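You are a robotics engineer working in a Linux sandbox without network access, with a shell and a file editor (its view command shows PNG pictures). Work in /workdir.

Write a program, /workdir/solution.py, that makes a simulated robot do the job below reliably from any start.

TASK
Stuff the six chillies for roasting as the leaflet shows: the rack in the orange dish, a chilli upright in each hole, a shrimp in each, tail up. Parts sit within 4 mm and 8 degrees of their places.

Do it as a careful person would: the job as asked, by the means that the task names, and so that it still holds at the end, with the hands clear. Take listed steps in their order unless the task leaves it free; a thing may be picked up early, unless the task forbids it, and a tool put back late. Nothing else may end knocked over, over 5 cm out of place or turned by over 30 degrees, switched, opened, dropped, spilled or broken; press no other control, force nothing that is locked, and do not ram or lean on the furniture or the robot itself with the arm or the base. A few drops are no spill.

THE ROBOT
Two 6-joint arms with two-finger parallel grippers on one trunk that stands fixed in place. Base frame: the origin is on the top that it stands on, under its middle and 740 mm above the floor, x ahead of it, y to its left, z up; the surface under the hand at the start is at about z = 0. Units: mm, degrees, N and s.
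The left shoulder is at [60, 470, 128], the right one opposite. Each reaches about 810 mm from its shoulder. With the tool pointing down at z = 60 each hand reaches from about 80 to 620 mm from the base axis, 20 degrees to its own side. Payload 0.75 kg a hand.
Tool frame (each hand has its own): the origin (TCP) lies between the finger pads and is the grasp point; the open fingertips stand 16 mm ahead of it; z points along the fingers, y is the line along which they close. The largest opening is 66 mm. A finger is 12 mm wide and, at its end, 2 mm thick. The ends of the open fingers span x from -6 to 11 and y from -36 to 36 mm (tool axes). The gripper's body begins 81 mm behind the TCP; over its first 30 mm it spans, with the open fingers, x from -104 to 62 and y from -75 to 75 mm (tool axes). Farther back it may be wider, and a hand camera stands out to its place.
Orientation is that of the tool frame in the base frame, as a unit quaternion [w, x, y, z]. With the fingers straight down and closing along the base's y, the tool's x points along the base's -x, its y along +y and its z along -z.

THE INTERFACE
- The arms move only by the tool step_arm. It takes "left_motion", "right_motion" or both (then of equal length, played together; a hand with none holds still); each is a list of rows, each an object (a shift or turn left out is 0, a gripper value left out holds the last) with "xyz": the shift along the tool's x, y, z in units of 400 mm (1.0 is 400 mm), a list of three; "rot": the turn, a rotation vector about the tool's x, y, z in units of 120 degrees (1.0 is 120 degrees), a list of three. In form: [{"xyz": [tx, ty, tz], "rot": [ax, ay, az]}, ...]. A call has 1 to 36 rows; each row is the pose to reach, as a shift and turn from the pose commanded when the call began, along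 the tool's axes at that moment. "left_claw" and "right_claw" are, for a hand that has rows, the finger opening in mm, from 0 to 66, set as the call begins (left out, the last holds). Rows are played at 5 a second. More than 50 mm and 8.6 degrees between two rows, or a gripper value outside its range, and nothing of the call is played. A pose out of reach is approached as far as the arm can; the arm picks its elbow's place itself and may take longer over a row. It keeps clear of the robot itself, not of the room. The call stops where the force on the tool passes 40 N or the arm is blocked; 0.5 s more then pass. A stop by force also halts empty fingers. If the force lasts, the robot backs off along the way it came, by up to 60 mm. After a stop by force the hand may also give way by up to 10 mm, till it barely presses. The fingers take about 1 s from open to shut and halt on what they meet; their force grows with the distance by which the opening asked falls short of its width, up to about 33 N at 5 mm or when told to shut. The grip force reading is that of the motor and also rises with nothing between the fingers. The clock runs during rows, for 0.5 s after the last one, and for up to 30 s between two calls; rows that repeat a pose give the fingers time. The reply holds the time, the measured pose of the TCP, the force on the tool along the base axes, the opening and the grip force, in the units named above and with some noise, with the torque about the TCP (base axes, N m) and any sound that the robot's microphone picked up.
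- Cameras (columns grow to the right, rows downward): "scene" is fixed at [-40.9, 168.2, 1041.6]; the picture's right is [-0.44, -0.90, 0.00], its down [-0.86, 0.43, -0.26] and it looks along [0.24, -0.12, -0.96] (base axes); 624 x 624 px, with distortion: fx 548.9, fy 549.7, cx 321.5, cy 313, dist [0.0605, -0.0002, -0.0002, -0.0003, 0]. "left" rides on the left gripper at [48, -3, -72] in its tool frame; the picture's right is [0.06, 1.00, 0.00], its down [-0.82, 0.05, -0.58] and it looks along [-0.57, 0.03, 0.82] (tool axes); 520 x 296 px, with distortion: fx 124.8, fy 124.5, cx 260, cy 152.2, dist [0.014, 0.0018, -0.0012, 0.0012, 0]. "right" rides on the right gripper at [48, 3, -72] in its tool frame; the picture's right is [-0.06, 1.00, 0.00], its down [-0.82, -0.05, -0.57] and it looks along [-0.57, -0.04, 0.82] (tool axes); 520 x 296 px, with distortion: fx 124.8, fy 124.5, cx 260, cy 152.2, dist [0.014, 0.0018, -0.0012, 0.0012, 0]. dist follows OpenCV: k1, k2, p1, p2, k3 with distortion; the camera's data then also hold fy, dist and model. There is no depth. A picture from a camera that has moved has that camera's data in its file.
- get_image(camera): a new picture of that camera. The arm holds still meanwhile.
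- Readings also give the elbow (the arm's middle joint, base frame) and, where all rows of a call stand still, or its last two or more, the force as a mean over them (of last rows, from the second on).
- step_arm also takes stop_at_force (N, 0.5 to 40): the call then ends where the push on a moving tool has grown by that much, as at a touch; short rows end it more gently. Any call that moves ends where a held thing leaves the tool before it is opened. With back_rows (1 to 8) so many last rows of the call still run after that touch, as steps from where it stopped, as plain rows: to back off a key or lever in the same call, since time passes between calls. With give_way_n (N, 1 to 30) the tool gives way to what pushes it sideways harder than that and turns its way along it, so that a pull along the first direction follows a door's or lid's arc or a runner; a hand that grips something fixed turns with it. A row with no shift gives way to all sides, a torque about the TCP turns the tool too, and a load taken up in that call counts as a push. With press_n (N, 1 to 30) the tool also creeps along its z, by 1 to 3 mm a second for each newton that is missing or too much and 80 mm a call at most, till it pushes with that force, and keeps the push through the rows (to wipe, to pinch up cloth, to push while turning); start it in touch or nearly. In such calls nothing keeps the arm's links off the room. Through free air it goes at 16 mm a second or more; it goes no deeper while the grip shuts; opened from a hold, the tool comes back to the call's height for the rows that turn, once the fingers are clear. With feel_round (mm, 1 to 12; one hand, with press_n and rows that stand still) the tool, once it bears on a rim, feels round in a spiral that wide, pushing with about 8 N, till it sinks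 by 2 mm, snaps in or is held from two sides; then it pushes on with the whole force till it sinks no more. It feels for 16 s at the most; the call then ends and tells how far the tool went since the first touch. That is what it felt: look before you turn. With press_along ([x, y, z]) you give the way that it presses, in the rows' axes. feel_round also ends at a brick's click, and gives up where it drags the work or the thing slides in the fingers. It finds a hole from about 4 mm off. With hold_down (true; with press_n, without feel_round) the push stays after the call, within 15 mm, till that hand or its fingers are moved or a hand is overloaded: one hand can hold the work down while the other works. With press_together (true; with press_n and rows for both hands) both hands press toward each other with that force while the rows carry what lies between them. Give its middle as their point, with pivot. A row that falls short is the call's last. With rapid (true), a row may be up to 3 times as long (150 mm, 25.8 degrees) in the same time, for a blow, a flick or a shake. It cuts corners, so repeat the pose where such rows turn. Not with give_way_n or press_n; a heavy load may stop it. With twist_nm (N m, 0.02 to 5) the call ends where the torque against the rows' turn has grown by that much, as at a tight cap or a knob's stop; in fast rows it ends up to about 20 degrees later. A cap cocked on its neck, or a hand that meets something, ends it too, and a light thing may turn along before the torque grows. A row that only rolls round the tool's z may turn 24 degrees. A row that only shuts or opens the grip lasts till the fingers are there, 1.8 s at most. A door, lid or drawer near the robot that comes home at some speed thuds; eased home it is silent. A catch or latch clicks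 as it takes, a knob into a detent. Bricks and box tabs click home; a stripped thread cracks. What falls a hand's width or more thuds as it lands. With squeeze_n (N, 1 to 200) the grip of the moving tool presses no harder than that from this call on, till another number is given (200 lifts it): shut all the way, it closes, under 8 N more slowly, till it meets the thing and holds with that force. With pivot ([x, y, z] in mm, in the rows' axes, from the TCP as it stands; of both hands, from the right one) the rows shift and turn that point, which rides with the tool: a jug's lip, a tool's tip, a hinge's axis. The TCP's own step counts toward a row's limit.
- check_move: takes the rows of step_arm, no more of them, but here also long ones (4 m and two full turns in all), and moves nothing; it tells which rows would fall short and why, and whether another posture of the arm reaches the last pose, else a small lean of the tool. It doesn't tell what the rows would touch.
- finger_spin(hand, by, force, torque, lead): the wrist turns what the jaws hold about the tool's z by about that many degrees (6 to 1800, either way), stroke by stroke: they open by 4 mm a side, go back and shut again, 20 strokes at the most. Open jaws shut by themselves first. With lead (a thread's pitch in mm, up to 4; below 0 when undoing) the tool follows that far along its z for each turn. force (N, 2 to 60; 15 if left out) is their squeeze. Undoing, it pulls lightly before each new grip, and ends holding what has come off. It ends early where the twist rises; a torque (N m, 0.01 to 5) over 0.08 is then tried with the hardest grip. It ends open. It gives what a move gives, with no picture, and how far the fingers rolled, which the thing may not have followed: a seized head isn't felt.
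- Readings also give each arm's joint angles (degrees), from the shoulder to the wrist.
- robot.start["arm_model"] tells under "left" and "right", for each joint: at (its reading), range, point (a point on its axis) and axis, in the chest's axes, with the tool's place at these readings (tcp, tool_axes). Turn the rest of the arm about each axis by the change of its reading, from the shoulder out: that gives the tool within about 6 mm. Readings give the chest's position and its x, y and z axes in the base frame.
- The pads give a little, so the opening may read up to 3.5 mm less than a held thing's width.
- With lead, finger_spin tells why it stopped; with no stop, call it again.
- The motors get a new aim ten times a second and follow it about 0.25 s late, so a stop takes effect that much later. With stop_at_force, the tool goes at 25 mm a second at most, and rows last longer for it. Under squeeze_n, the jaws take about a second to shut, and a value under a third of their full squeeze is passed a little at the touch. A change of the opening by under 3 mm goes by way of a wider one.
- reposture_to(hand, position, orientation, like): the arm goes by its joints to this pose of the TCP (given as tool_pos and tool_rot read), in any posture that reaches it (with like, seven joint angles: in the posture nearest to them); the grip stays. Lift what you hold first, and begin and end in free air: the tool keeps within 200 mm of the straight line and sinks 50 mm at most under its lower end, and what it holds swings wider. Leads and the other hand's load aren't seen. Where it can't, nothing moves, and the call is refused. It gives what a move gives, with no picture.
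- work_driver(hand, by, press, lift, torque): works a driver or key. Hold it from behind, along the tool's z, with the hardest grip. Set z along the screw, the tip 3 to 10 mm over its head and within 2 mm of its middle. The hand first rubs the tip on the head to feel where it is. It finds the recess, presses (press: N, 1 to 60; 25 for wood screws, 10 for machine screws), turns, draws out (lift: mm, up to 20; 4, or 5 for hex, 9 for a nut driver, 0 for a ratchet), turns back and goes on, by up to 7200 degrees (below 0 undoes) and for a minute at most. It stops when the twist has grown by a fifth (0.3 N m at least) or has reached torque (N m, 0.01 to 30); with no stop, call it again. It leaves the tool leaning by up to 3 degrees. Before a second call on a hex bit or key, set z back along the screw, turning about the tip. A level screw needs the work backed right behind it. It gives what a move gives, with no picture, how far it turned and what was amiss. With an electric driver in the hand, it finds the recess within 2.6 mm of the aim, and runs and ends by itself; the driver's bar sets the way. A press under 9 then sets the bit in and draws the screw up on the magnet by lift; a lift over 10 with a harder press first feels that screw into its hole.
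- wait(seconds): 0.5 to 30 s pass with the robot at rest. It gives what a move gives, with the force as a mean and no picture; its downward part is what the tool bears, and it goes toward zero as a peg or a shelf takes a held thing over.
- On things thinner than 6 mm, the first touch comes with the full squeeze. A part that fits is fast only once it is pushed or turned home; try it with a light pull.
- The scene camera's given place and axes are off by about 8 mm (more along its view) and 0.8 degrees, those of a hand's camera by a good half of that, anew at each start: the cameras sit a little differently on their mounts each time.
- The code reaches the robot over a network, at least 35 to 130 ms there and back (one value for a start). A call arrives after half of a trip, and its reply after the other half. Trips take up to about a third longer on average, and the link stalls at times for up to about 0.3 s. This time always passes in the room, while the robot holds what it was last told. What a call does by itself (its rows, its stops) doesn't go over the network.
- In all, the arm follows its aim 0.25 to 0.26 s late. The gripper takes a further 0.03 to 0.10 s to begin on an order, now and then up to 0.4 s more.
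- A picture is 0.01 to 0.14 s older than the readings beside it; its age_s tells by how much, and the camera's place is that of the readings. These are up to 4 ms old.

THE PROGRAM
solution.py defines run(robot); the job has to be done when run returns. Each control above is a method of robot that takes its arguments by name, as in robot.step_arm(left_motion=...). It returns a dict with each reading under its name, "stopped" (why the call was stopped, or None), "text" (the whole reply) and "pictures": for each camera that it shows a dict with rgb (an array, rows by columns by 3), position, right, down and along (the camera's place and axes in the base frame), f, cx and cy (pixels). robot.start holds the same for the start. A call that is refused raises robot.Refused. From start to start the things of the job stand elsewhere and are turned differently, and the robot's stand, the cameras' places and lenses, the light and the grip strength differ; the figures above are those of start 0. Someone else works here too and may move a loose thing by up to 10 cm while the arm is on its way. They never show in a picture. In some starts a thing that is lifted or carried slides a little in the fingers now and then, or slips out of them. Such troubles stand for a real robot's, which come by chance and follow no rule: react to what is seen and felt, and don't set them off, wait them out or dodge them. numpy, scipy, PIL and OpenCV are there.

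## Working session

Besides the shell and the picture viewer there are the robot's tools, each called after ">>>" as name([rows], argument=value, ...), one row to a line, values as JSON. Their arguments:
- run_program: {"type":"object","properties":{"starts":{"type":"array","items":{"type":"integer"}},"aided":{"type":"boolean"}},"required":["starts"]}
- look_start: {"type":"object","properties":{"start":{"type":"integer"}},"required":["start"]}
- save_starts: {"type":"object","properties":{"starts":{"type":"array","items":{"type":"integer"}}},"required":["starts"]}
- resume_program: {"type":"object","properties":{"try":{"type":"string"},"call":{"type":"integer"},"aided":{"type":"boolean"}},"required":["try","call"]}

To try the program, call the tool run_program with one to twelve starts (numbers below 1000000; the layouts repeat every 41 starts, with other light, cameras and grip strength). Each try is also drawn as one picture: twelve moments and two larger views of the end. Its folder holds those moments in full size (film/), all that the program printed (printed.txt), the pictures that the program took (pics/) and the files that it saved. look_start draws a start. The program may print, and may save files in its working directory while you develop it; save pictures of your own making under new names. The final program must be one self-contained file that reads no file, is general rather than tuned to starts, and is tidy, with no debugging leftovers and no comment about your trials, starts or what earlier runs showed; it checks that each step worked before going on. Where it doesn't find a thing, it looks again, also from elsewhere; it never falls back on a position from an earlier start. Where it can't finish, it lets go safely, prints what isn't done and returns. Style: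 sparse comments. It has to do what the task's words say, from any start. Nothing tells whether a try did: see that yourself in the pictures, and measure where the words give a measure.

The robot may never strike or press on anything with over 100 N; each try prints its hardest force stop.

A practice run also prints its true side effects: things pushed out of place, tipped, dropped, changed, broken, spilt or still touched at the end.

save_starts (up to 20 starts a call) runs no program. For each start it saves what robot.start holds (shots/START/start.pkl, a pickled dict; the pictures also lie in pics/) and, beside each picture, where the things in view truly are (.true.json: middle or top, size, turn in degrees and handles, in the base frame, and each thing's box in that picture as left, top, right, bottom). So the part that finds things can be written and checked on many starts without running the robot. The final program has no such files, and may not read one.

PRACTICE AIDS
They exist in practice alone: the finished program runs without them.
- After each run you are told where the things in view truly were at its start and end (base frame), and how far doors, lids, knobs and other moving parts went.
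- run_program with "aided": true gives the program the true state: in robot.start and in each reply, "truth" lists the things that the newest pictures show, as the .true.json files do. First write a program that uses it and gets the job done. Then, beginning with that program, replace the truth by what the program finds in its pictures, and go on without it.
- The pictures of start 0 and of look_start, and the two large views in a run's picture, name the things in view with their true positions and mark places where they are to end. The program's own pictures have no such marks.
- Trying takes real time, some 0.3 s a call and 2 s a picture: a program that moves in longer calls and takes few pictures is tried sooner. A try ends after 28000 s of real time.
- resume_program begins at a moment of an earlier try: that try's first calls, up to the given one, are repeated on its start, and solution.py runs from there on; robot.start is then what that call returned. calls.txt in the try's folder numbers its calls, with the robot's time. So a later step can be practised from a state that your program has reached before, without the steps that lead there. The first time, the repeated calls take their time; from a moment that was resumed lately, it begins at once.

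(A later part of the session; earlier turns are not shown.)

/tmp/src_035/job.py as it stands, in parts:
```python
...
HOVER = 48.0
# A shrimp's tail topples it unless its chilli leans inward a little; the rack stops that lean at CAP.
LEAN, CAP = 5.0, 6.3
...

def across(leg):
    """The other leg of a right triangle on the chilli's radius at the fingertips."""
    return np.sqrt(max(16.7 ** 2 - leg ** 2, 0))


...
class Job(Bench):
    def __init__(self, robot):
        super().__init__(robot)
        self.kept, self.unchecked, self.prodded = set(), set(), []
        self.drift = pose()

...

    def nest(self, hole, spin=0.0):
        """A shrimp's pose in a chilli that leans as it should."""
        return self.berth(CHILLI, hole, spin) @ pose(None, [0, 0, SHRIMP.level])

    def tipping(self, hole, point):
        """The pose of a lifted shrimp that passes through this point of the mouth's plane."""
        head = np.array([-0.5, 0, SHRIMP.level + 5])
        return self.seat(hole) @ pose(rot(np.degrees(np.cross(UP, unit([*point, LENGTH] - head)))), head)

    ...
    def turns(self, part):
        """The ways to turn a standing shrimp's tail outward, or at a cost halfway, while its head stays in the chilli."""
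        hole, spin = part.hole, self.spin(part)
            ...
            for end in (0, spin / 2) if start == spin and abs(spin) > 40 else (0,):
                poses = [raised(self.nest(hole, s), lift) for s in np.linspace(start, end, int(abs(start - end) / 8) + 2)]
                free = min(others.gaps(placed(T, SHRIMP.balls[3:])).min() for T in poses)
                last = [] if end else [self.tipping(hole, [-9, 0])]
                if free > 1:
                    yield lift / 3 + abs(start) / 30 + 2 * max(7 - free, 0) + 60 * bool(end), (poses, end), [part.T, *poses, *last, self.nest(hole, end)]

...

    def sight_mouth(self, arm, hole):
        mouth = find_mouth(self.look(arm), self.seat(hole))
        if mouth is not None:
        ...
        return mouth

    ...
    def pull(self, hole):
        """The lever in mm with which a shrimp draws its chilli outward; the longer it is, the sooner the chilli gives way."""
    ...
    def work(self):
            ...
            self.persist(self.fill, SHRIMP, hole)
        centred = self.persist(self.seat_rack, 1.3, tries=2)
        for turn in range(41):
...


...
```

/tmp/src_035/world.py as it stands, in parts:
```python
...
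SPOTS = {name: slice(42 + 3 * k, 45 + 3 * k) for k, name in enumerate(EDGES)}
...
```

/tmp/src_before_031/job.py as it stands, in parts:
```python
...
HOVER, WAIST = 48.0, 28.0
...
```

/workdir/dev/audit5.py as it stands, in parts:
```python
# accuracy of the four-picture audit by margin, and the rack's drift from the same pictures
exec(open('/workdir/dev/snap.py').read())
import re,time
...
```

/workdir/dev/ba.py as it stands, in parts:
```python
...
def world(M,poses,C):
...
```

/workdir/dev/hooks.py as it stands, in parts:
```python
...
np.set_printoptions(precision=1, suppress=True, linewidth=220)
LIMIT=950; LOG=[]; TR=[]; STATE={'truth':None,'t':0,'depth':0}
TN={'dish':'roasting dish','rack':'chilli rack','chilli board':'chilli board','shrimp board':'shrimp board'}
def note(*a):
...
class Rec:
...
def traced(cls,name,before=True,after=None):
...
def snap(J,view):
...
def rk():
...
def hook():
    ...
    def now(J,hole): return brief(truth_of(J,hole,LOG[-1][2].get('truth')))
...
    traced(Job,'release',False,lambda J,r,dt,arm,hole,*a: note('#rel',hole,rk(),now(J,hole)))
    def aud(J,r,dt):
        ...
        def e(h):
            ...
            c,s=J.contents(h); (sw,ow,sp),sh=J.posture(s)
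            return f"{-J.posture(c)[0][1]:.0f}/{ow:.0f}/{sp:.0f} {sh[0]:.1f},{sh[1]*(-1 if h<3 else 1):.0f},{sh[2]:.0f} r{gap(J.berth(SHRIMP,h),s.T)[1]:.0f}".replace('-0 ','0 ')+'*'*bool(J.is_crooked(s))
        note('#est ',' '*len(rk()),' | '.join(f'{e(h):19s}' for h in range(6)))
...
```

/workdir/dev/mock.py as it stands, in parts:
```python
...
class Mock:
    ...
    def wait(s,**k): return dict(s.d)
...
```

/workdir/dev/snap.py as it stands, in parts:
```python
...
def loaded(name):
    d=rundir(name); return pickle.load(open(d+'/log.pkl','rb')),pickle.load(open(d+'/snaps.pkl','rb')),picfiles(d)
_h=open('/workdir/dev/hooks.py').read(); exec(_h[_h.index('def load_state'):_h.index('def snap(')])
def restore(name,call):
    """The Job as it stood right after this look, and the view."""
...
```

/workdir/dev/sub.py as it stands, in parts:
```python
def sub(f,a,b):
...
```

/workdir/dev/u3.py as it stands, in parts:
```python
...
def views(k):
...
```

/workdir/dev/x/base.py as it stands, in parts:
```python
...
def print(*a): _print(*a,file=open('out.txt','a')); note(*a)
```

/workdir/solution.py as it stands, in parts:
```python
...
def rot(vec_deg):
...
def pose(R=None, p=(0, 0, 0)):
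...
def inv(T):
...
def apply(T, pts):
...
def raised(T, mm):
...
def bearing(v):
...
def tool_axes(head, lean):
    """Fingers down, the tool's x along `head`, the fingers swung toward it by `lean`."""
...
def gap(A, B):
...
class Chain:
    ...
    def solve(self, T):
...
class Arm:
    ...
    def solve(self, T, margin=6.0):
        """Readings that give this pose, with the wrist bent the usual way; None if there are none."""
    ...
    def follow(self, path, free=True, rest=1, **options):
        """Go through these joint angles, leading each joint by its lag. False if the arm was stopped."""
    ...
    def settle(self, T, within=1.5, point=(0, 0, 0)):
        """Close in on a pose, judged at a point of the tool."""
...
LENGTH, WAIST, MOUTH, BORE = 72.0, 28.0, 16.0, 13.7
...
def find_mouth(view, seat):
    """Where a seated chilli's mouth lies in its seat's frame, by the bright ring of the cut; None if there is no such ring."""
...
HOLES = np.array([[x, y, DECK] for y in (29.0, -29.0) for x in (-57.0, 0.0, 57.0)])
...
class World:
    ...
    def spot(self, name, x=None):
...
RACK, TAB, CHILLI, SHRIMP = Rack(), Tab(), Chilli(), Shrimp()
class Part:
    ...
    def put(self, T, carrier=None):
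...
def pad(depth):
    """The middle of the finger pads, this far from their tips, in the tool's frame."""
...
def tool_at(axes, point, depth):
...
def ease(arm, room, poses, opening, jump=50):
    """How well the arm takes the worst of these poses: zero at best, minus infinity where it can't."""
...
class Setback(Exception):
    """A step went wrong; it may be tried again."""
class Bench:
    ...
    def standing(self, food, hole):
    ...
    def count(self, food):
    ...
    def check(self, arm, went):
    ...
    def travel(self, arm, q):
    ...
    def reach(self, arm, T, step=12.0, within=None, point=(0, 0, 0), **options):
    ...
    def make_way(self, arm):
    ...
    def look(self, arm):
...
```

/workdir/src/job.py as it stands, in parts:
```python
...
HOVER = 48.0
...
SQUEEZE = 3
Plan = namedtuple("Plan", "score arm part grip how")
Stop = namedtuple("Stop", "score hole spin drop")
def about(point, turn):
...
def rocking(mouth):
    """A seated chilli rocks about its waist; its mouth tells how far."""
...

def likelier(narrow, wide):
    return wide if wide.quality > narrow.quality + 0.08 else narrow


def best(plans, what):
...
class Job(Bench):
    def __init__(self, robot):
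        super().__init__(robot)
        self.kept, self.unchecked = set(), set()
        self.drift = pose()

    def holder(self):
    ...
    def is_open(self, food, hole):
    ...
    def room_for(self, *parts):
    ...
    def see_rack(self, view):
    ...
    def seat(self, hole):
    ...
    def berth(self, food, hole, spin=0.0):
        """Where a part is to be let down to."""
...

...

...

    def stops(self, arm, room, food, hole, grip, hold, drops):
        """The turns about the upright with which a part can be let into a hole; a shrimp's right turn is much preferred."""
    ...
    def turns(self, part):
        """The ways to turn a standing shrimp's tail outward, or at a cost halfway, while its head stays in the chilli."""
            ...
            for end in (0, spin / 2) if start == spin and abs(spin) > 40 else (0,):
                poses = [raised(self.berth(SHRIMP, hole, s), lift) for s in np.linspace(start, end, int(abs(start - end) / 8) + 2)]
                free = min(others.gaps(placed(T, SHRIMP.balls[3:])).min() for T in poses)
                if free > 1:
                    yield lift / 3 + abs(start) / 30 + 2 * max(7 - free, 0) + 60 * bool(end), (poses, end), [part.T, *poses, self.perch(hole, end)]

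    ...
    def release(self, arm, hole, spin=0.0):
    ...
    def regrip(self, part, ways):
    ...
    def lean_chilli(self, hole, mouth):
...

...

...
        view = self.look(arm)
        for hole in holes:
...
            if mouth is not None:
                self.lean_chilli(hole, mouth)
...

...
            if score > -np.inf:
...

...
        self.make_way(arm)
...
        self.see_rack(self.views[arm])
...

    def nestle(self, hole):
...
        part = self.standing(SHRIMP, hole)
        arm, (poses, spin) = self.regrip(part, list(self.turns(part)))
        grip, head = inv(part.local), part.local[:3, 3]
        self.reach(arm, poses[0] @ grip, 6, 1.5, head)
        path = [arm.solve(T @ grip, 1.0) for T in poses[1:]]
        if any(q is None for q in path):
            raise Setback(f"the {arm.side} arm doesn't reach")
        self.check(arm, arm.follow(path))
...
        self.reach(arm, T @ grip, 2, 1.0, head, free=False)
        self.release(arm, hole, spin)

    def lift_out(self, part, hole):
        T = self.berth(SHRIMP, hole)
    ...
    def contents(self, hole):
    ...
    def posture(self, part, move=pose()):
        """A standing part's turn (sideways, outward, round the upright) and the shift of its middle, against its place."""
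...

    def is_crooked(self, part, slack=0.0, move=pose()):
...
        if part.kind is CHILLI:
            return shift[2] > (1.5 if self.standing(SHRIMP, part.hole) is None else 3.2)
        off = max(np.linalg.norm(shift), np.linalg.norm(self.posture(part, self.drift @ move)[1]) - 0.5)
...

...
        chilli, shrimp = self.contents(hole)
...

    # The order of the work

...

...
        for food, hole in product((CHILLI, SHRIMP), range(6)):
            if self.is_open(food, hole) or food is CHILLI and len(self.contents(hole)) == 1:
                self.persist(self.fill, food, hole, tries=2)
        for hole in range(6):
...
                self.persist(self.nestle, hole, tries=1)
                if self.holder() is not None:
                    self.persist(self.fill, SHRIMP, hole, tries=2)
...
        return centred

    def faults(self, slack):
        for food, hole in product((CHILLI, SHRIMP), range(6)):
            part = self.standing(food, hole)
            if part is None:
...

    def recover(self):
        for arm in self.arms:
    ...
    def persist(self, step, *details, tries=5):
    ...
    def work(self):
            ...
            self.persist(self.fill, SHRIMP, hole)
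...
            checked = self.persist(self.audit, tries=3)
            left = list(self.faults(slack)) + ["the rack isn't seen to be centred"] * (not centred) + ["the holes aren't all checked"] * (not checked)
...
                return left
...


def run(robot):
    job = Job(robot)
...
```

```bash
cd /workdir; cp -r src /tmp/src_035; cat > /tmp/ed.py <<'EOF'
exec(open('/workdir/dev/sub.py').read())
J='/workdir/src/job.py'
s=open(J).read()
def cut(a,z,b=''):
    global s
    i=s.index(a); j=s.index(z,i); s=s[:i]+b+s[j:]
def rep(a,b):
    global s
    assert s.count(a)==1,(a,s.count(a)); s=s.replace(a,b)
cut("# A shrimp's tail topples","Plan = namedtuple",'''# A shrimp leans on its chilli's rim by the weight of its tail, and so is straight when the chilli leans inward.
# The rack stops that lean with the mouth TIPPED mm from the middle.
LEAN, TIPPED = 5.0, 4.4
''')
cut("def across(leg)","def likelier")
rep("self.kept, self.unchecked, self.prodded = set(), set(), []","self.kept, self.unchecked = set(), set()")
cut("    def tipping(self","    def stops(self",'''    def perch(self, hole, spin=0.0):
        """A shrimp's pose just over its chilli's floor; with the head a little outward it comes to lean less."""
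        return self.berth(SHRIMP, hole, spin) @ pose(rot([0, 2, 0]), [2.2, 0, 1.2])

    def clasp(self, column, turn, lean, mouths, gap):
        """The tool's pose and opening with a fingertip in each of two facing mouths, this far from their inner rims."""
        far, near = (apply(self.seat(hole), [x - BORE + gap, y, LENGTH - 5.5]) for hole, (x, y) in zip((column, column + 3), mouths))
        return tool_at(tool_axes(bearing(far - near) + turn, lean), (far + near) / 2, 0), np.linalg.norm(far - near)

''')
cut("    def nest(self","    def perch(self")
rep("poses = [raised(self.nest(hole, s), lift) for s","poses = [raised(self.berth(SHRIMP, hole, s), lift) for s")
rep("                last = [] if end else [self.tipping(hole, [-9, 0])]\n","")
rep("[part.T, *poses, *last, self.nest(hole, end)]","[part.T, *poses, self.perch(hole, end)]")
cut("    def sight_mouth(self","    def nestle(self",'''    def mouth(self, hole):
        return apply(inv(self.seat(hole)) @ self.standing(CHILLI, hole).T, [0, 0, LENGTH])[:2]

    def sight_mouths(self, arm, *holes):
        view = self.look(arm)
        for hole in holes:
            mouth = find_mouth(view, self.seat(hole))
            if mouth is not None:
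                self.lean_chilli(hole, mouth)
        return np.array([self.mouth(hole) for hole in holes])

    def plan_clasp(self, column):
        room, plans = self.room_for(*self.contents(column), *self.contents(column + 3)), []
        for arm, turn, lean in product(self.arms, (90, -90), range(-20, 21, 5)):
            T, _ = self.clasp(column, turn, lean, np.zeros((2, 2)), 0)
            score = ease(arm, room, [raised(T, HOVER), T], 44) - abs(lean) / 2 - 4 * (arm in self.parked)
            if score > -np.inf:
                plans.append(Plan(score - np.abs(arm.solve(T) - arm.q).max() / 20, arm, None, None, (turn, lean)))
        return best(plans, "reach into two chillies")

    def draw_together(self, column):
        """Tip two facing chillies inward by their inner rims. The two pushes cancel, so the loose rack stays put."""
        _, arm, _, _, how = self.plan_clasp(column)
        holes = column, column + 3
        self.make_way(arm)
        self.travel(arm, arm.solve(raised(self.clasp(column, *how, np.zeros((2, 2)), 0)[0], HOVER - 2), 1.0))
        mouths = self.sight_mouths(arm, *holes)
        self.see_rack(self.views[arm])
        self.unchecked.update(holes)
        entry, opening = self.clasp(column, *how, mouths, 4)
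        middle, shut = self.clasp(column, *how, [[-TIPPED, 0]] * 2, 1.3)
        arm.grip(opening, rows=1)
        self.reach(arm, raised(entry, 13), 18, 1.2, pad(0))
        if self.reach(arm, entry, 7, 1.5, pad(0), free=False)[2] > 3:
            raise Setback("the fingers didn't get into the chillies")
        lopsided = abs(mouths[0, 0] - mouths[1, 0])
        if lopsided > 3:
            arm.grip(shut + lopsided + 1, SQUEEZE, rows=1)
        self.check(arm, arm.settle(middle, 0.7, pad(0)))
        arm.grip(shut - 3, SQUEEZE, rows=3)
        mouths = self.sight_mouths(arm, *holes)
        arm.grip(arm.opening + 5, rows=1)
        self.reach(arm, raised(arm.T, HOVER - 2), 16)
        if mouths[:, 0].max() > -2:
            raise Setback("the chillies didn't follow the fingers")

''')
cut("    def nestle(self","    def lift_out",'''    def nestle(self, hole):
        """Turn a shrimp's tail outward and stand it on its head."""
        part = self.standing(SHRIMP, hole)
        arm, (poses, spin) = self.regrip(part, list(self.turns(part)))
        grip, head = inv(part.local), part.local[:3, 3]
        self.reach(arm, poses[0] @ grip, 6, 1.5, head)
        path = [arm.solve(T @ grip, 1.0) for T in poses[1:]]
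        if any(q is None for q in path):
            raise Setback(f"the {arm.side} arm doesn't reach")
        self.check(arm, arm.follow(path))
        self.sight_mouths(arm, hole)
        T = self.perch(hole, spin)
        self.reach(arm, T @ pose(None, [-0.7, 0, 2.5]) @ grip, 6, 1.0, head)
        self.reach(arm, T @ grip, 2, 1.0, head, free=False)
        self.release(arm, hole, spin)

''')
cut("    def is_crooked(self","    # The order of the work",'''    def is_crooked(self, part, slack=0.0, move=pose()):
        turn, shift = self.posture(part, move)
        if part.kind is CHILLI:
            return shift[2] > (1.5 if self.standing(SHRIMP, part.hole) is None else 3.2)
        off = max(np.linalg.norm(shift), np.linalg.norm(self.posture(part, self.drift @ move)[1]) - 0.5)
        return np.linalg.norm(turn) > 7 + slack or off > 3.2 + slack

    def sits_badly(self, hole, slack):
        """Whether a shrimp is askew in its chilli, or would be off its place even with the chilli tipped inward."""
        chilli, shrimp = self.contents(hole)
        tipped = CHILLI.seat(hole) @ about([0, 0, WAIST], rocking([-TIPPED, self.mouth(hole)[1] / 2]))
        return gap(self.berth(SHRIMP, hole), shrimp.T)[1] > 7.5 + 5 * slack or self.is_crooked(shrimp, slack, tipped @ inv(chilli.local))

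''')
cut("    def set_right(self","    def recover(self",'''    def set_right(self, slack):
        """Act on what the last audit found. The chillies slowly give way to the tails' weight, so they are tipped last."""
        for food, hole in product((CHILLI, SHRIMP), range(6)):
            if self.is_open(food, hole) or food is CHILLI and len(self.contents(hole)) == 1:
                self.persist(self.fill, food, hole, tries=2)
        for hole in range(6):
            if len(self.contents(hole)) == 2 and self.sits_badly(hole, slack):
                self.persist(self.nestle, hole, tries=1)
                if self.holder() is not None:
                    self.persist(self.fill, SHRIMP, hole, tries=2)
        centred = self.persist(self.seat_rack, 1.8 + slack, tries=2)
        for column in (1, 0, 2):
            if self.standing(CHILLI, column) and self.standing(CHILLI, column + 3):
                self.persist(self.draw_together, column, tries=2)
        return centred

    def faults(self, slack):
        for food, hole in product((CHILLI, SHRIMP), range(6)):
            part = self.standing(food, hole)
            if part is None:
                yield f"the {food.name} of hole {hole + 1} is missing"
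            elif self.is_crooked(part, slack) or food is SHRIMP and self.sits_badly(hole, slack):
                yield f"the {food.name} of hole {hole + 1} is crooked"

''')
cut("        centred = self.persist(self.seat_rack, 1.3","def run(robot)",'''        centred = False
        for turn in range(13):
            slack = min(0.1 * max(turn - 1, 0), 0.4)
            checked = self.persist(self.audit, tries=3)
            left = list(self.faults(slack)) + ["the rack isn't seen to be centred"] * (not centred) + ["the holes aren't all checked"] * (not checked)
            if not left or turn == 12:
                return left
            centred = self.set_right(slack)


''')
rep("LEAN, TIPPED = 5.0, 4.4\n","LEAN, TIPPED = 5.0, 4.4\nSQUEEZE = 3\n")
open(J,'w').write(s)
J='/workdir/dev/hooks.py'
s=open(J).read()
cut("    def mouth(J,r","    traced(Job,'release'",'''    def mouth(J,r,dt,arm,*holes):
        if len(holes)==2:
            c=apply(inv(J.world.spot('rack'))@arm.T,pad(0))-[HOLES[holes[0]][0],0,LENGTH]
            note('#pair',holes[0],rk(),now(J,holes[0]),'|',now(J,holes[1]),'||',r.ravel(),'tips',c,'w',arm.opening,'f',arm.squeeze)
    traced(Job,'sight_mouths',False,mouth)
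    traced(Job,'draw_together',True,lambda J,r,dt,c: note('#drawn',c,rk(),' | '.join(f'{now(J,h):19s}' for h in range(6))))
    traced(Job,'plan_clasp',False,lambda J,r,dt,c: note('#plan',r.arm.side,r.how,f'{r.score:.0f} {dt:.1f}s'))
    def after(J,r,dt):
        note('#left',r)
        for k in range(7):
            note('#wait',rk(),' | '.join(f'{now(J,h):19s}' for h in range(6))); J.robot.wait(seconds=20)
    traced(Job,'work',False,after)
''')
rep(" p{J.pull(h):.0f}\""," r{gap(J.berth(SHRIMP,h),s.T)[1]:.0f}\"")
rep("LIMIT=1400","LIMIT=950")
open(J,'w').write(s)
EOF
python3 /tmp/ed.py && dev/build.sh dev/hooks.py; python3 -m pyflakes solution.py 2>&1 | head; grep -n "CAP\b\|nest(\|CORNER\|sight_mouth(" src/*.py; cat dev/snap.py | head -40
```

```text
python3.13: No module named pyflakes
import os; os.environ['PARTS']='kin arm room vision shapes world food plan bench job'
exec(open('/workdir/dev/lib2.py').read()); cv2.setNumThreads(1)
from pics import picfiles,rundir
from functools import lru_cache
@lru_cache(4)
def loaded(name):
    d=rundir(name); return pickle.load(open(d+'/log.pkl','rb')),pickle.load(open(d+'/snaps.pkl','rb')),picfiles(d)
_h=open('/workdir/dev/hooks.py').read(); exec(_h[_h.index('def load_state'):_h.index('def snap(')])
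def restore(name,call):
    """The Job as it stood right after this look, and the view."""
    L,S,F=loaded(name); J=Job(Fake(L[0][2])); load_state(J,S[call])
    return J,view_at(J,name,call)
def view_at(J,name,call):
    L,S,F=loaded(name); side,q,C,shown=S[call]['view']; arm=next(a for a in J.arms if a.side==side)
    keep=arm.q,arm.opening; arm.q,arm.opening=S[call]['arms'][J.arms.index(arm)][:2]
    v=View(arm,dict(L[call][2]['pictures'][side],rgb=cv2.imread(F[call])[...,::-1])); v.C,v.shown=C,shown; arm.q,arm.opening=keep
    J.views[arm]=v
    return v
def overlay(view,kind,T,s=3,col=(255,0,0),im=None):
    im=big(view,s) if im is None else im
    e,_=kind.outline(apply(inv(T),view.C[:3,3])); return dots(im,view.pixels(apply(T,e[:,0])),s,col)
```

```bash
cd /workdir; export OMP_NUM_THREADS=1; cat > /tmp/c1.py <<'EOF'
exec(open('/workdir/dev/snap.py').read())
import glob,os
for d in sorted(glob.glob('/workdir/runs/03[2-5]_start*')):
    n=os.path.basename(d).replace('start','')
    try: L,S,F=loaded(n)
    except Exception as e: continue
    ks=[k for k in S if sum(p[1] is not None for p in S[k]['parts'])==12]
    if not ks: continue
    J,v=restore(n,ks[-1]); o=[]
    for c in (1,0,2):
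        try: p=J.plan_clasp(c); o.append(f'{p.arm.side[0]}{p.how} {p.score:.0f}')
        except Setback as e: o.append('NONE')
    print(n,J.world.x[SPOTS['rack']].round(),o,[int(J.sits_badly(h,0)) for h in range(6)])
EOF
python3 /tmp/c1.py 2>&1 | tail -32
```

```text
032_16 [239.  36. -93.] ['l(90, 0) -4', 'l(90, 0) -4', 'l(90, 0) -4'] [0, 0, 0, 0, 1, 1]
032_19 [232.  36. -91.] ['l(90, 0) -2', 'l(90, 0) -2', 'l(90, 0) -3'] [1, 1, 1, 1, 1, 1]
032_21 [265.  18. -91.] ['l(90, 0) -4', 'l(90, 0) -4', 'l(90, 0) -5'] [1, 1, 1, 1, 0, 1]
033_19 [281.  29. -95.] ['l(-90, 0) -4', 'l(-90, 0) -4', 'l(-90, 0) -4'] [1, 1, 1, 1, 1, 0]
033_20 [306.   5. -93.] ['l(-90, 0) -4', 'l(-90, 0) -4', 'l(-90, 5) -7'] [1, 1, 1, 1, 1, 1]
033_23 [282.   7. -91.] ['l(-90, 0) -5', 'l(-90, 0) -4', 'r(-90, 0) -7'] [1, 0, 1, 0, 1, 1]
033_24 [ 205.   62. -101.] ['l(-90, 0) -4', 'l(-90, 0) -4', 'l(-90, 0) -4'] [1, 1, 1, 1, 1, 0]
034_25 [284. -80. -83.] ['r(-90, 0) -2', 'r(-90, 0) -2', 'r(-90, 0) -1'] [1, 0, 0, 0, 1, 0]
034_26 [240. -78. -71.] ['r(-90, 0) -2', 'r(-90, 0) -2', 'r(-90, 0) -1'] [0, 1, 1, 1, 1, 1]
034_27 [178.  26. -83.] ['l(90, 0) -6', 'l(90, 0) -6', 'l(90, 0) -6'] [0, 1, 0, 1, 1, 1]
034_28 [256.  10. -97.] ['l(-90, 0) -4', 'l(-90, 0) -4', 'l(-90, 0) -5'] [1, 1, 0, 1, 1, 1]
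034_32 [287.  13. -81.] ['l(90, 0) -4', 'l(90, 0) -4', 'r(-90, 0) -7'] [0, 1, 1, 0, 1, 1]
034_33 [206. 135. -85.] ['l(90, 0) -5', 'l(90, 0) -5', 'l(90, 0) -5'] [0, 0, 1, 1, 0, 1]
034_34 [229. 113. -86.] ['l(90, 0) -5', 'l(-90, 0) -4', 'l(90, 0) -5'] [1, 1, 0, 1, 0, 1]
034_35 [270.   4. -90.] ['l(-90, 0) -4', 'l(-90, 0) -4', 'r(-90, 0) -7'] [1, 0, 1, 1, 1, 1]
035_36 [271. 128. -97.] ['l(90, 0) -3', 'l(90, 0) -3', 'l(90, 0) -4'] [1, 0, 1, 0, 1, 0]
035_37 [294. 134. -92.] ['l(90, 0) -4', 'l(90, 0) -4', 'l(90, 0) -5'] [0, 0, 0, 0, 0, 1]
035_39 [234.  32. -80.] ['l(90, 0) -4', 'l(90, 0) -4', 'l(90, 0) -4'] [0, 0, 1, 0, 0, 1]
035_41 [242. 119. -83.] ['l(90, 0) -3', 'l(90, 0) -3', 'l(90, 0) -4'] [0, 1, 1, 1, 1, 0]
035_42 [ 217.   69. -112.] ['l(90, 0) -4', 'l(-90, 0) -4', 'l(90, 0) -4'] [1, 1, 0, 1, 0, 0]
035_43 [250.  34. -91.] ['l(90, 0) -4', 'l(90, 0) -4', 'l(90, 0) -4'] [1, 0, 1, 0, 1, 1]
```

```bash
cd /workdir; sed -i 's/- abs(lean) \/ 2 - 4 \* (arm in self.parked)$/- abs(lean) \/ 2 - 12 * (arm in self.parked)/' src/job.py; grep -n "12 \* (arm" src/job.py; dev/build.sh dev/hooks.py
```

```text
478:            score = ease(arm, room, [raised(T, HOVER), T], 44) - abs(lean) / 2 - 12 * (arm in self.parked)
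```

>>> run_program(starts=[44,45,46,48], aided=true)

```text
start 44: the program ran to its end; ended at 1598 s after 950 calls; force stops 0; side effects: shell is still touched; shell is still touched; prawn is still touched; prawn is still touched; picture: runs/036_start44/film.png
truly, at the start (base frame, mm): roasting dish middle [273.0, 72.0, 13.0], turned -105.0 degrees; chilli rack middle [442.0, 82.0, 35.0], turned -89.0 degrees; hollow chilli middle [184.0, 462.0, 21.0], turned -152.0 degrees; whole shrimp middle [268.0, -183.0, 16.0], turned -170.0 degrees; hollow chilli middle [174.0, 347.0, 21.0], turned -166.0 degrees; whole shrimp middle [271.0, -298.0, 16.0], turned 176.0 degrees; hollow chilli middle [258.0, 455.0, 21.0], turned -169.0 degrees; whole shrimp middle [342.0, -181.0, 16.0], turned 173.0 degrees; hollow chilli middle [247.0, 340.0, 21.0], turned -155.0 degrees; whole shrimp middle [345.0, -297.0, 16.0], turned -173.0 degrees; hollow chilli middle [332.0, 449.0, 21.0], turned -153.0 degrees; whole shrimp middle [416.0, -179.0, 16.0], turned -171.0 degrees; hollow chilli middle [321.0, 333.0, 21.0], turned -164.0 degrees; whole shrimp middle [419.0, -295.0, 16.0], turned 178.0 degrees; chilli board middle [253.0, 398.0, 4.0], turned -95.0 degrees; shrimp board middle [343.0, -239.0, 4.0], turned -88.0 degrees
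truly, at the end (base frame, mm): roasting dish middle [273.0, 72.0, 13.0], turned -105.0 degrees; chilli rack middle [270.0, 71.0, 39.0], turned -105.0 degrees; hollow chilli middle [255.0, 134.0, 40.0], turned 74.0 degrees; whole shrimp middle [305.0, 2.0, 68.0], turned -16.0 degrees; hollow chilli middle [285.0, 9.0, 40.0], turned -118.0 degrees; whole shrimp middle [334.0, 113.0, 68.0], turned -15.0 degrees; hollow chilli middle [297.0, 64.0, 41.0], turned -31.0 degrees; whole shrimp middle [226.0, 79.0, 72.0], turned 164.0 degrees; hollow chilli middle [243.0, 79.0, 41.0], turned -33.0 degrees; whole shrimp middle [313.0, 56.0, 71.0], turned -11.0 degrees; hollow chilli middle [314.0, 119.0, 40.0], turned -9.0 degrees; whole shrimp middle [204.0, 28.0, 67.0], turned 168.0 degrees; hollow chilli middle [226.0, 24.0, 40.0], turned -33.0 degrees; whole shrimp middle [235.0, 142.0, 66.0], turned 164.0 degrees; shrimp board middle [344.0, -238.0, 4.0], turned -88.0 degrees; chilli board middle [253.0, 398.0, 4.0], turned -95.0 degrees
Setback: the rack isn't where it was.
Setback: the rack isn't where it was.
Setback: the rack isn't where it was.
Setback: the rack isn't where it was.
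Setback: the rack isn't where it was.
r=f(self,*a,**k)
           ~^^^^^^^^^^^^^
  File "solution.py", line 1477, in look
    view = View(arm, self.robot.get_image(camera=arm.side)["pictures"][arm.side])
                     ~~~~~~~~~~~~~~~~~~~~^^^^^^^^^^^^^^^^^
  File "solution.py", line 2427, in f
    if len(LOG)>LIMIT: raise RuntimeError('call limit')
                       ^^^^^^^^^^^^^^^^^^^^^^^^^^^^^^^^
RuntimeError: call limit

calls 951 t 1597.9

start 45: the program ran to its end; ended at 1608 s after 950 calls; force stops 0; side effects: stuffed does not stay where it was left; picture: runs/036_start45/film.png
truly, at the start (base frame, mm): roasting dish middle [262.0, 23.0, 13.0], turned -102.0 degrees; chilli rack middle [429.0, 18.0, 35.0], turned -88.0 degrees; hollow chilli middle [207.0, 366.0, 21.0], turned -129.0 degrees; whole shrimp middle [254.0, -266.0, 16.0], turned -163.0 degrees; hollow chilli middle [243.0, 255.0, 21.0], turned -143.0 degrees; whole shrimp middle [271.0, -380.0, 16.0], turned -177.0 degrees; hollow chilli middle [277.0, 389.0, 21.0], turned -146.0 degrees; whole shrimp middle [327.0, -255.0, 16.0], turned 180.0 degrees; hollow chilli middle [313.0, 278.0, 21.0], turned -132.0 degrees; whole shrimp middle [344.0, -369.0, 16.0], turned -166.0 degrees; hollow chilli middle [347.0, 412.0, 21.0], turned -130.0 degrees; whole shrimp middle [400.0, -243.0, 16.0], turned -164.0 degrees; hollow chilli middle [383.0, 301.0, 21.0], turned -141.0 degrees; whole shrimp middle [417.0, -358.0, 16.0], turned -175.0 degrees; chilli board middle [295.0, 333.0, 4.0], turned -72.0 degrees; shrimp board middle [335.0, -312.0, 4.0], turned -81.0 degrees
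truly, at the end (base frame, mm): roasting dish middle [262.0, 23.0, 13.0], turned -102.0 degrees; chilli rack middle [264.0, 21.0, 39.0], turned -103.0 degrees; hollow chilli middle [281.0, -40.0, 40.0], turned -37.0 degrees; whole shrimp middle [302.0, -45.0, 67.0], turned -13.0 degrees; hollow chilli middle [246.0, 84.0, 40.0], turned -31.0 degrees; hollow chilli middle [293.0, 15.0, 40.0], turned -29.0 degrees; whole shrimp middle [224.0, 87.0, 66.0], turned 168.0 degrees; hollow chilli middle [222.0, -28.0, 40.0], turned -50.0 degrees; whole shrimp middle [314.0, 7.0, 67.0], turned -10.0 degrees; hollow chilli middle [234.0, 28.0, 40.0], turned 26.0 degrees; whole shrimp middle [199.0, -24.0, 67.0], turned 171.0 degrees; whole shrimp middle [212.0, 27.0, 68.0], turned 170.0 degrees; shrimp board middle [336.0, -312.0, 4.0], turned -81.0 degrees; chilli leaflet middle [606.0, 63.0, 133.0], turned -91.0 degrees; chilli board middle [295.0, 334.0, 4.0], turned -72.0 degrees
Setback: the rack isn't where it was.
Setback: the rack isn't where it was.
Setback: the rack isn't where it was.
Setback: the rack isn't where it was.
^^^^^^^^^^^^^^^^^^^^^^^^^^^
  File "solution.py", line 275, in play
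    self.take(self.robot.step_arm(**{self.side + "_motion": rows}, **options))
              ~~~~~~~~~~~~~~~~~~~^^^^^^^^^^^^^^^^^^^^^^^^^^^^^^^^^^^^^^^^^^^^
  File "solution.py", line 2427, in f
    if len(LOG)>LIMIT: raise RuntimeError('call limit')
                       ^^^^^^^^^^^^^^^^^^^^^^^^^^^^^^^^
RuntimeError: call limit

calls 951 t 1608.4

start 46: the program ran to its end; ended at 1592 s after 950 calls; force stops 0; side effects: none; picture: runs/036_start46/film.png
truly, at the start (base frame, mm): roasting dish middle [216.0, 123.0, 13.0], turned -112.0 degrees; chilli rack middle [423.0, 94.0, 35.0], turned -102.0 degrees; hollow chilli middle [256.0, 458.0, 21.0], turned -144.0 degrees; whole shrimp middle [184.0, -112.0, 16.0], turned 176.0 degrees; hollow chilli middle [263.0, 342.0, 21.0], turned -158.0 degrees; whole shrimp middle [160.0, -226.0, 16.0], turned 162.0 degrees; hollow chilli middle [330.0, 463.0, 21.0], turned -161.0 degrees; whole shrimp middle [256.0, -127.0, 16.0], turned 159.0 degrees; hollow chilli middle [337.0, 347.0, 21.0], turned -147.0 degrees; whole shrimp middle [233.0, -241.0, 16.0], turned 173.0 degrees; hollow chilli middle [404.0, 467.0, 21.0], turned -145.0 degrees; whole shrimp middle [329.0, -142.0, 16.0], turned 175.0 degrees; hollow chilli middle [411.0, 352.0, 21.0], turned -156.0 degrees; whole shrimp middle [305.0, -256.0, 16.0], turned 164.0 degrees; chilli board middle [334.0, 405.0, 4.0], turned -86.0 degrees; shrimp board middle [244.0, -184.0, 4.0], turned -102.0 degrees
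truly, at the end (base frame, mm): roasting dish middle [216.0, 123.0, 13.0], turned -112.0 degrees; chilli rack middle [213.0, 123.0, 39.0], turned -111.0 degrees; hollow chilli middle [220.0, 60.0, 40.0], turned -144.0 degrees; whole shrimp middle [191.0, 198.0, 68.0], turned 158.0 degrees; hollow chilli middle [206.0, 188.0, 40.0], turned -38.0 degrees; whole shrimp middle [148.0, 85.0, 70.0], turned 155.0 degrees; hollow chilli middle [242.0, 113.0, 40.0], turned -38.0 degrees; whole shrimp middle [163.0, 140.0, 67.0], turned 157.0 degrees; hollow chilli middle [262.0, 166.0, 40.0], turned -111.0 degrees; whole shrimp middle [262.0, 103.0, 67.0], turned -21.0 degrees; hollow chilli middle [185.0, 134.0, 40.0], turned -5.0 degrees; whole shrimp middle [237.0, 56.0, 69.0], turned -19.0 degrees; hollow chilli middle [166.0, 80.0, 40.0], turned -40.0 degrees; whole shrimp middle [283.0, 157.0, 68.0], turned -21.0 degrees; chilli board middle [334.0, 405.0, 4.0], turned -86.0 degrees; shrimp board middle [241.0, -181.0, 4.0], turned -102.0 degrees
Setback: the right arm doesn't reach.
Setback: the rack isn't where it was.
Setback: the rack isn't where it was.
Setback: the rack isn't where it was.
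^^^^^^^^^^^^^^^^^^^^^^^^^^^
  File "solution.py", line 275, in play
    self.take(self.robot.step_arm(**{self.side + "_motion": rows}, **options))
              ~~~~~~~~~~~~~~~~~~~^^^^^^^^^^^^^^^^^^^^^^^^^^^^^^^^^^^^^^^^^^^^
  File "solution.py", line 2427, in f
    if len(LOG)>LIMIT: raise RuntimeError('call limit')
                       ^^^^^^^^^^^^^^^^^^^^^^^^^^^^^^^^
RuntimeError: call limit

calls 951 t 1591.3

start 48: the program ran to its end; ended at 1613 s after 950 calls; force stops 0; side effects: shell is still touched; shell is still touched; picture: runs/036_start48/film.png
truly, at the start (base frame, mm): roasting dish middle [302.0, -41.0, 13.0], turned 91.0 degrees; chilli rack middle [450.0, -40.0, 35.0], turned -88.0 degrees; hollow chilli middle [278.0, 335.0, 21.0], turned -143.0 degrees; whole shrimp middle [284.0, -273.0, 16.0], turned 175.0 degrees; hollow chilli middle [288.0, 219.0, 21.0], turned -157.0 degrees; whole shrimp middle [258.0, -386.0, 16.0], turned 161.0 degrees; hollow chilli middle [352.0, 341.0, 21.0], turned -160.0 degrees; whole shrimp middle [356.0, -289.0, 16.0], turned 158.0 degrees; hollow chilli middle [361.0, 225.0, 21.0], turned -146.0 degrees; whole shrimp middle [330.0, -403.0, 16.0], turned 172.0 degrees; hollow chilli middle [426.0, 347.0, 21.0], turned -144.0 degrees; whole shrimp middle [428.0, -306.0, 16.0], turned 174.0 degrees; hollow chilli middle [435.0, 231.0, 21.0], turned -155.0 degrees; whole shrimp middle [403.0, -419.0, 16.0], turned 163.0 degrees; shrimp board middle [343.0, -346.0, 4.0], turned -103.0 degrees; chilli board middle [357.0, 283.0, 4.0], turned -85.0 degrees
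truly, at the end (base frame, mm): roasting dish middle [302.0, -42.0, 13.0], turned 91.0 degrees; chilli rack middle [303.0, -41.0, 39.0], turned -88.0 degrees; hollow chilli middle [333.0, -41.0, 40.0], turned -16.0 degrees; whole shrimp middle [249.0, 15.0, 67.0], turned -179.0 degrees; whole shrimp middle [353.0, -44.0, 68.0], turned -2.0 degrees; hollow chilli middle [333.0, -98.0, 40.0], turned -30.0 degrees; whole shrimp middle [251.0, -44.0, 67.0], turned 180.0 degrees; hollow chilli middle [276.0, -99.0, 40.0], turned -17.0 degrees; whole shrimp middle [352.0, -98.0, 69.0], turned -1.0 degrees; hollow chilli middle [272.0, -42.0, 40.0], turned -18.0 degrees; whole shrimp middle [259.0, -98.0, 69.0], turned -178.0 degrees; hollow chilli middle [332.0, 17.0, 40.0], turned -161.0 degrees; whole shrimp middle [354.0, 17.0, 68.0], turned 1.0 degrees; shrimp board middle [344.0, -346.0, 4.0], turned -103.0 degrees; chilli leaflet middle [625.0, -30.0, 133.0], turned -90.0 degrees; chilli board middle [357.0, 283.0, 4.0], turned -85.0 degrees
Setback: the rack isn't where it was.
Setback: the left arm doesn't reach.
Setback: the left arm doesn't reach.
r=f(self,*a,**k)
           ~^^^^^^^^^^^^^
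  File "solution.py", line 1477, in look
    view = View(arm, self.robot.get_image(camera=arm.side)["pictures"][arm.side])
                     ~~~~~~~~~~~~~~~~~~~~^^^^^^^^^^^^^^^^^
  File "solution.py", line 2427, in f
    if len(LOG)>LIMIT: raise RuntimeError('call limit')
                       ^^^^^^^^^^^^^^^^^^^^^^^^^^^^^^^^
RuntimeError: call limit

calls 951 t 1613.0
```

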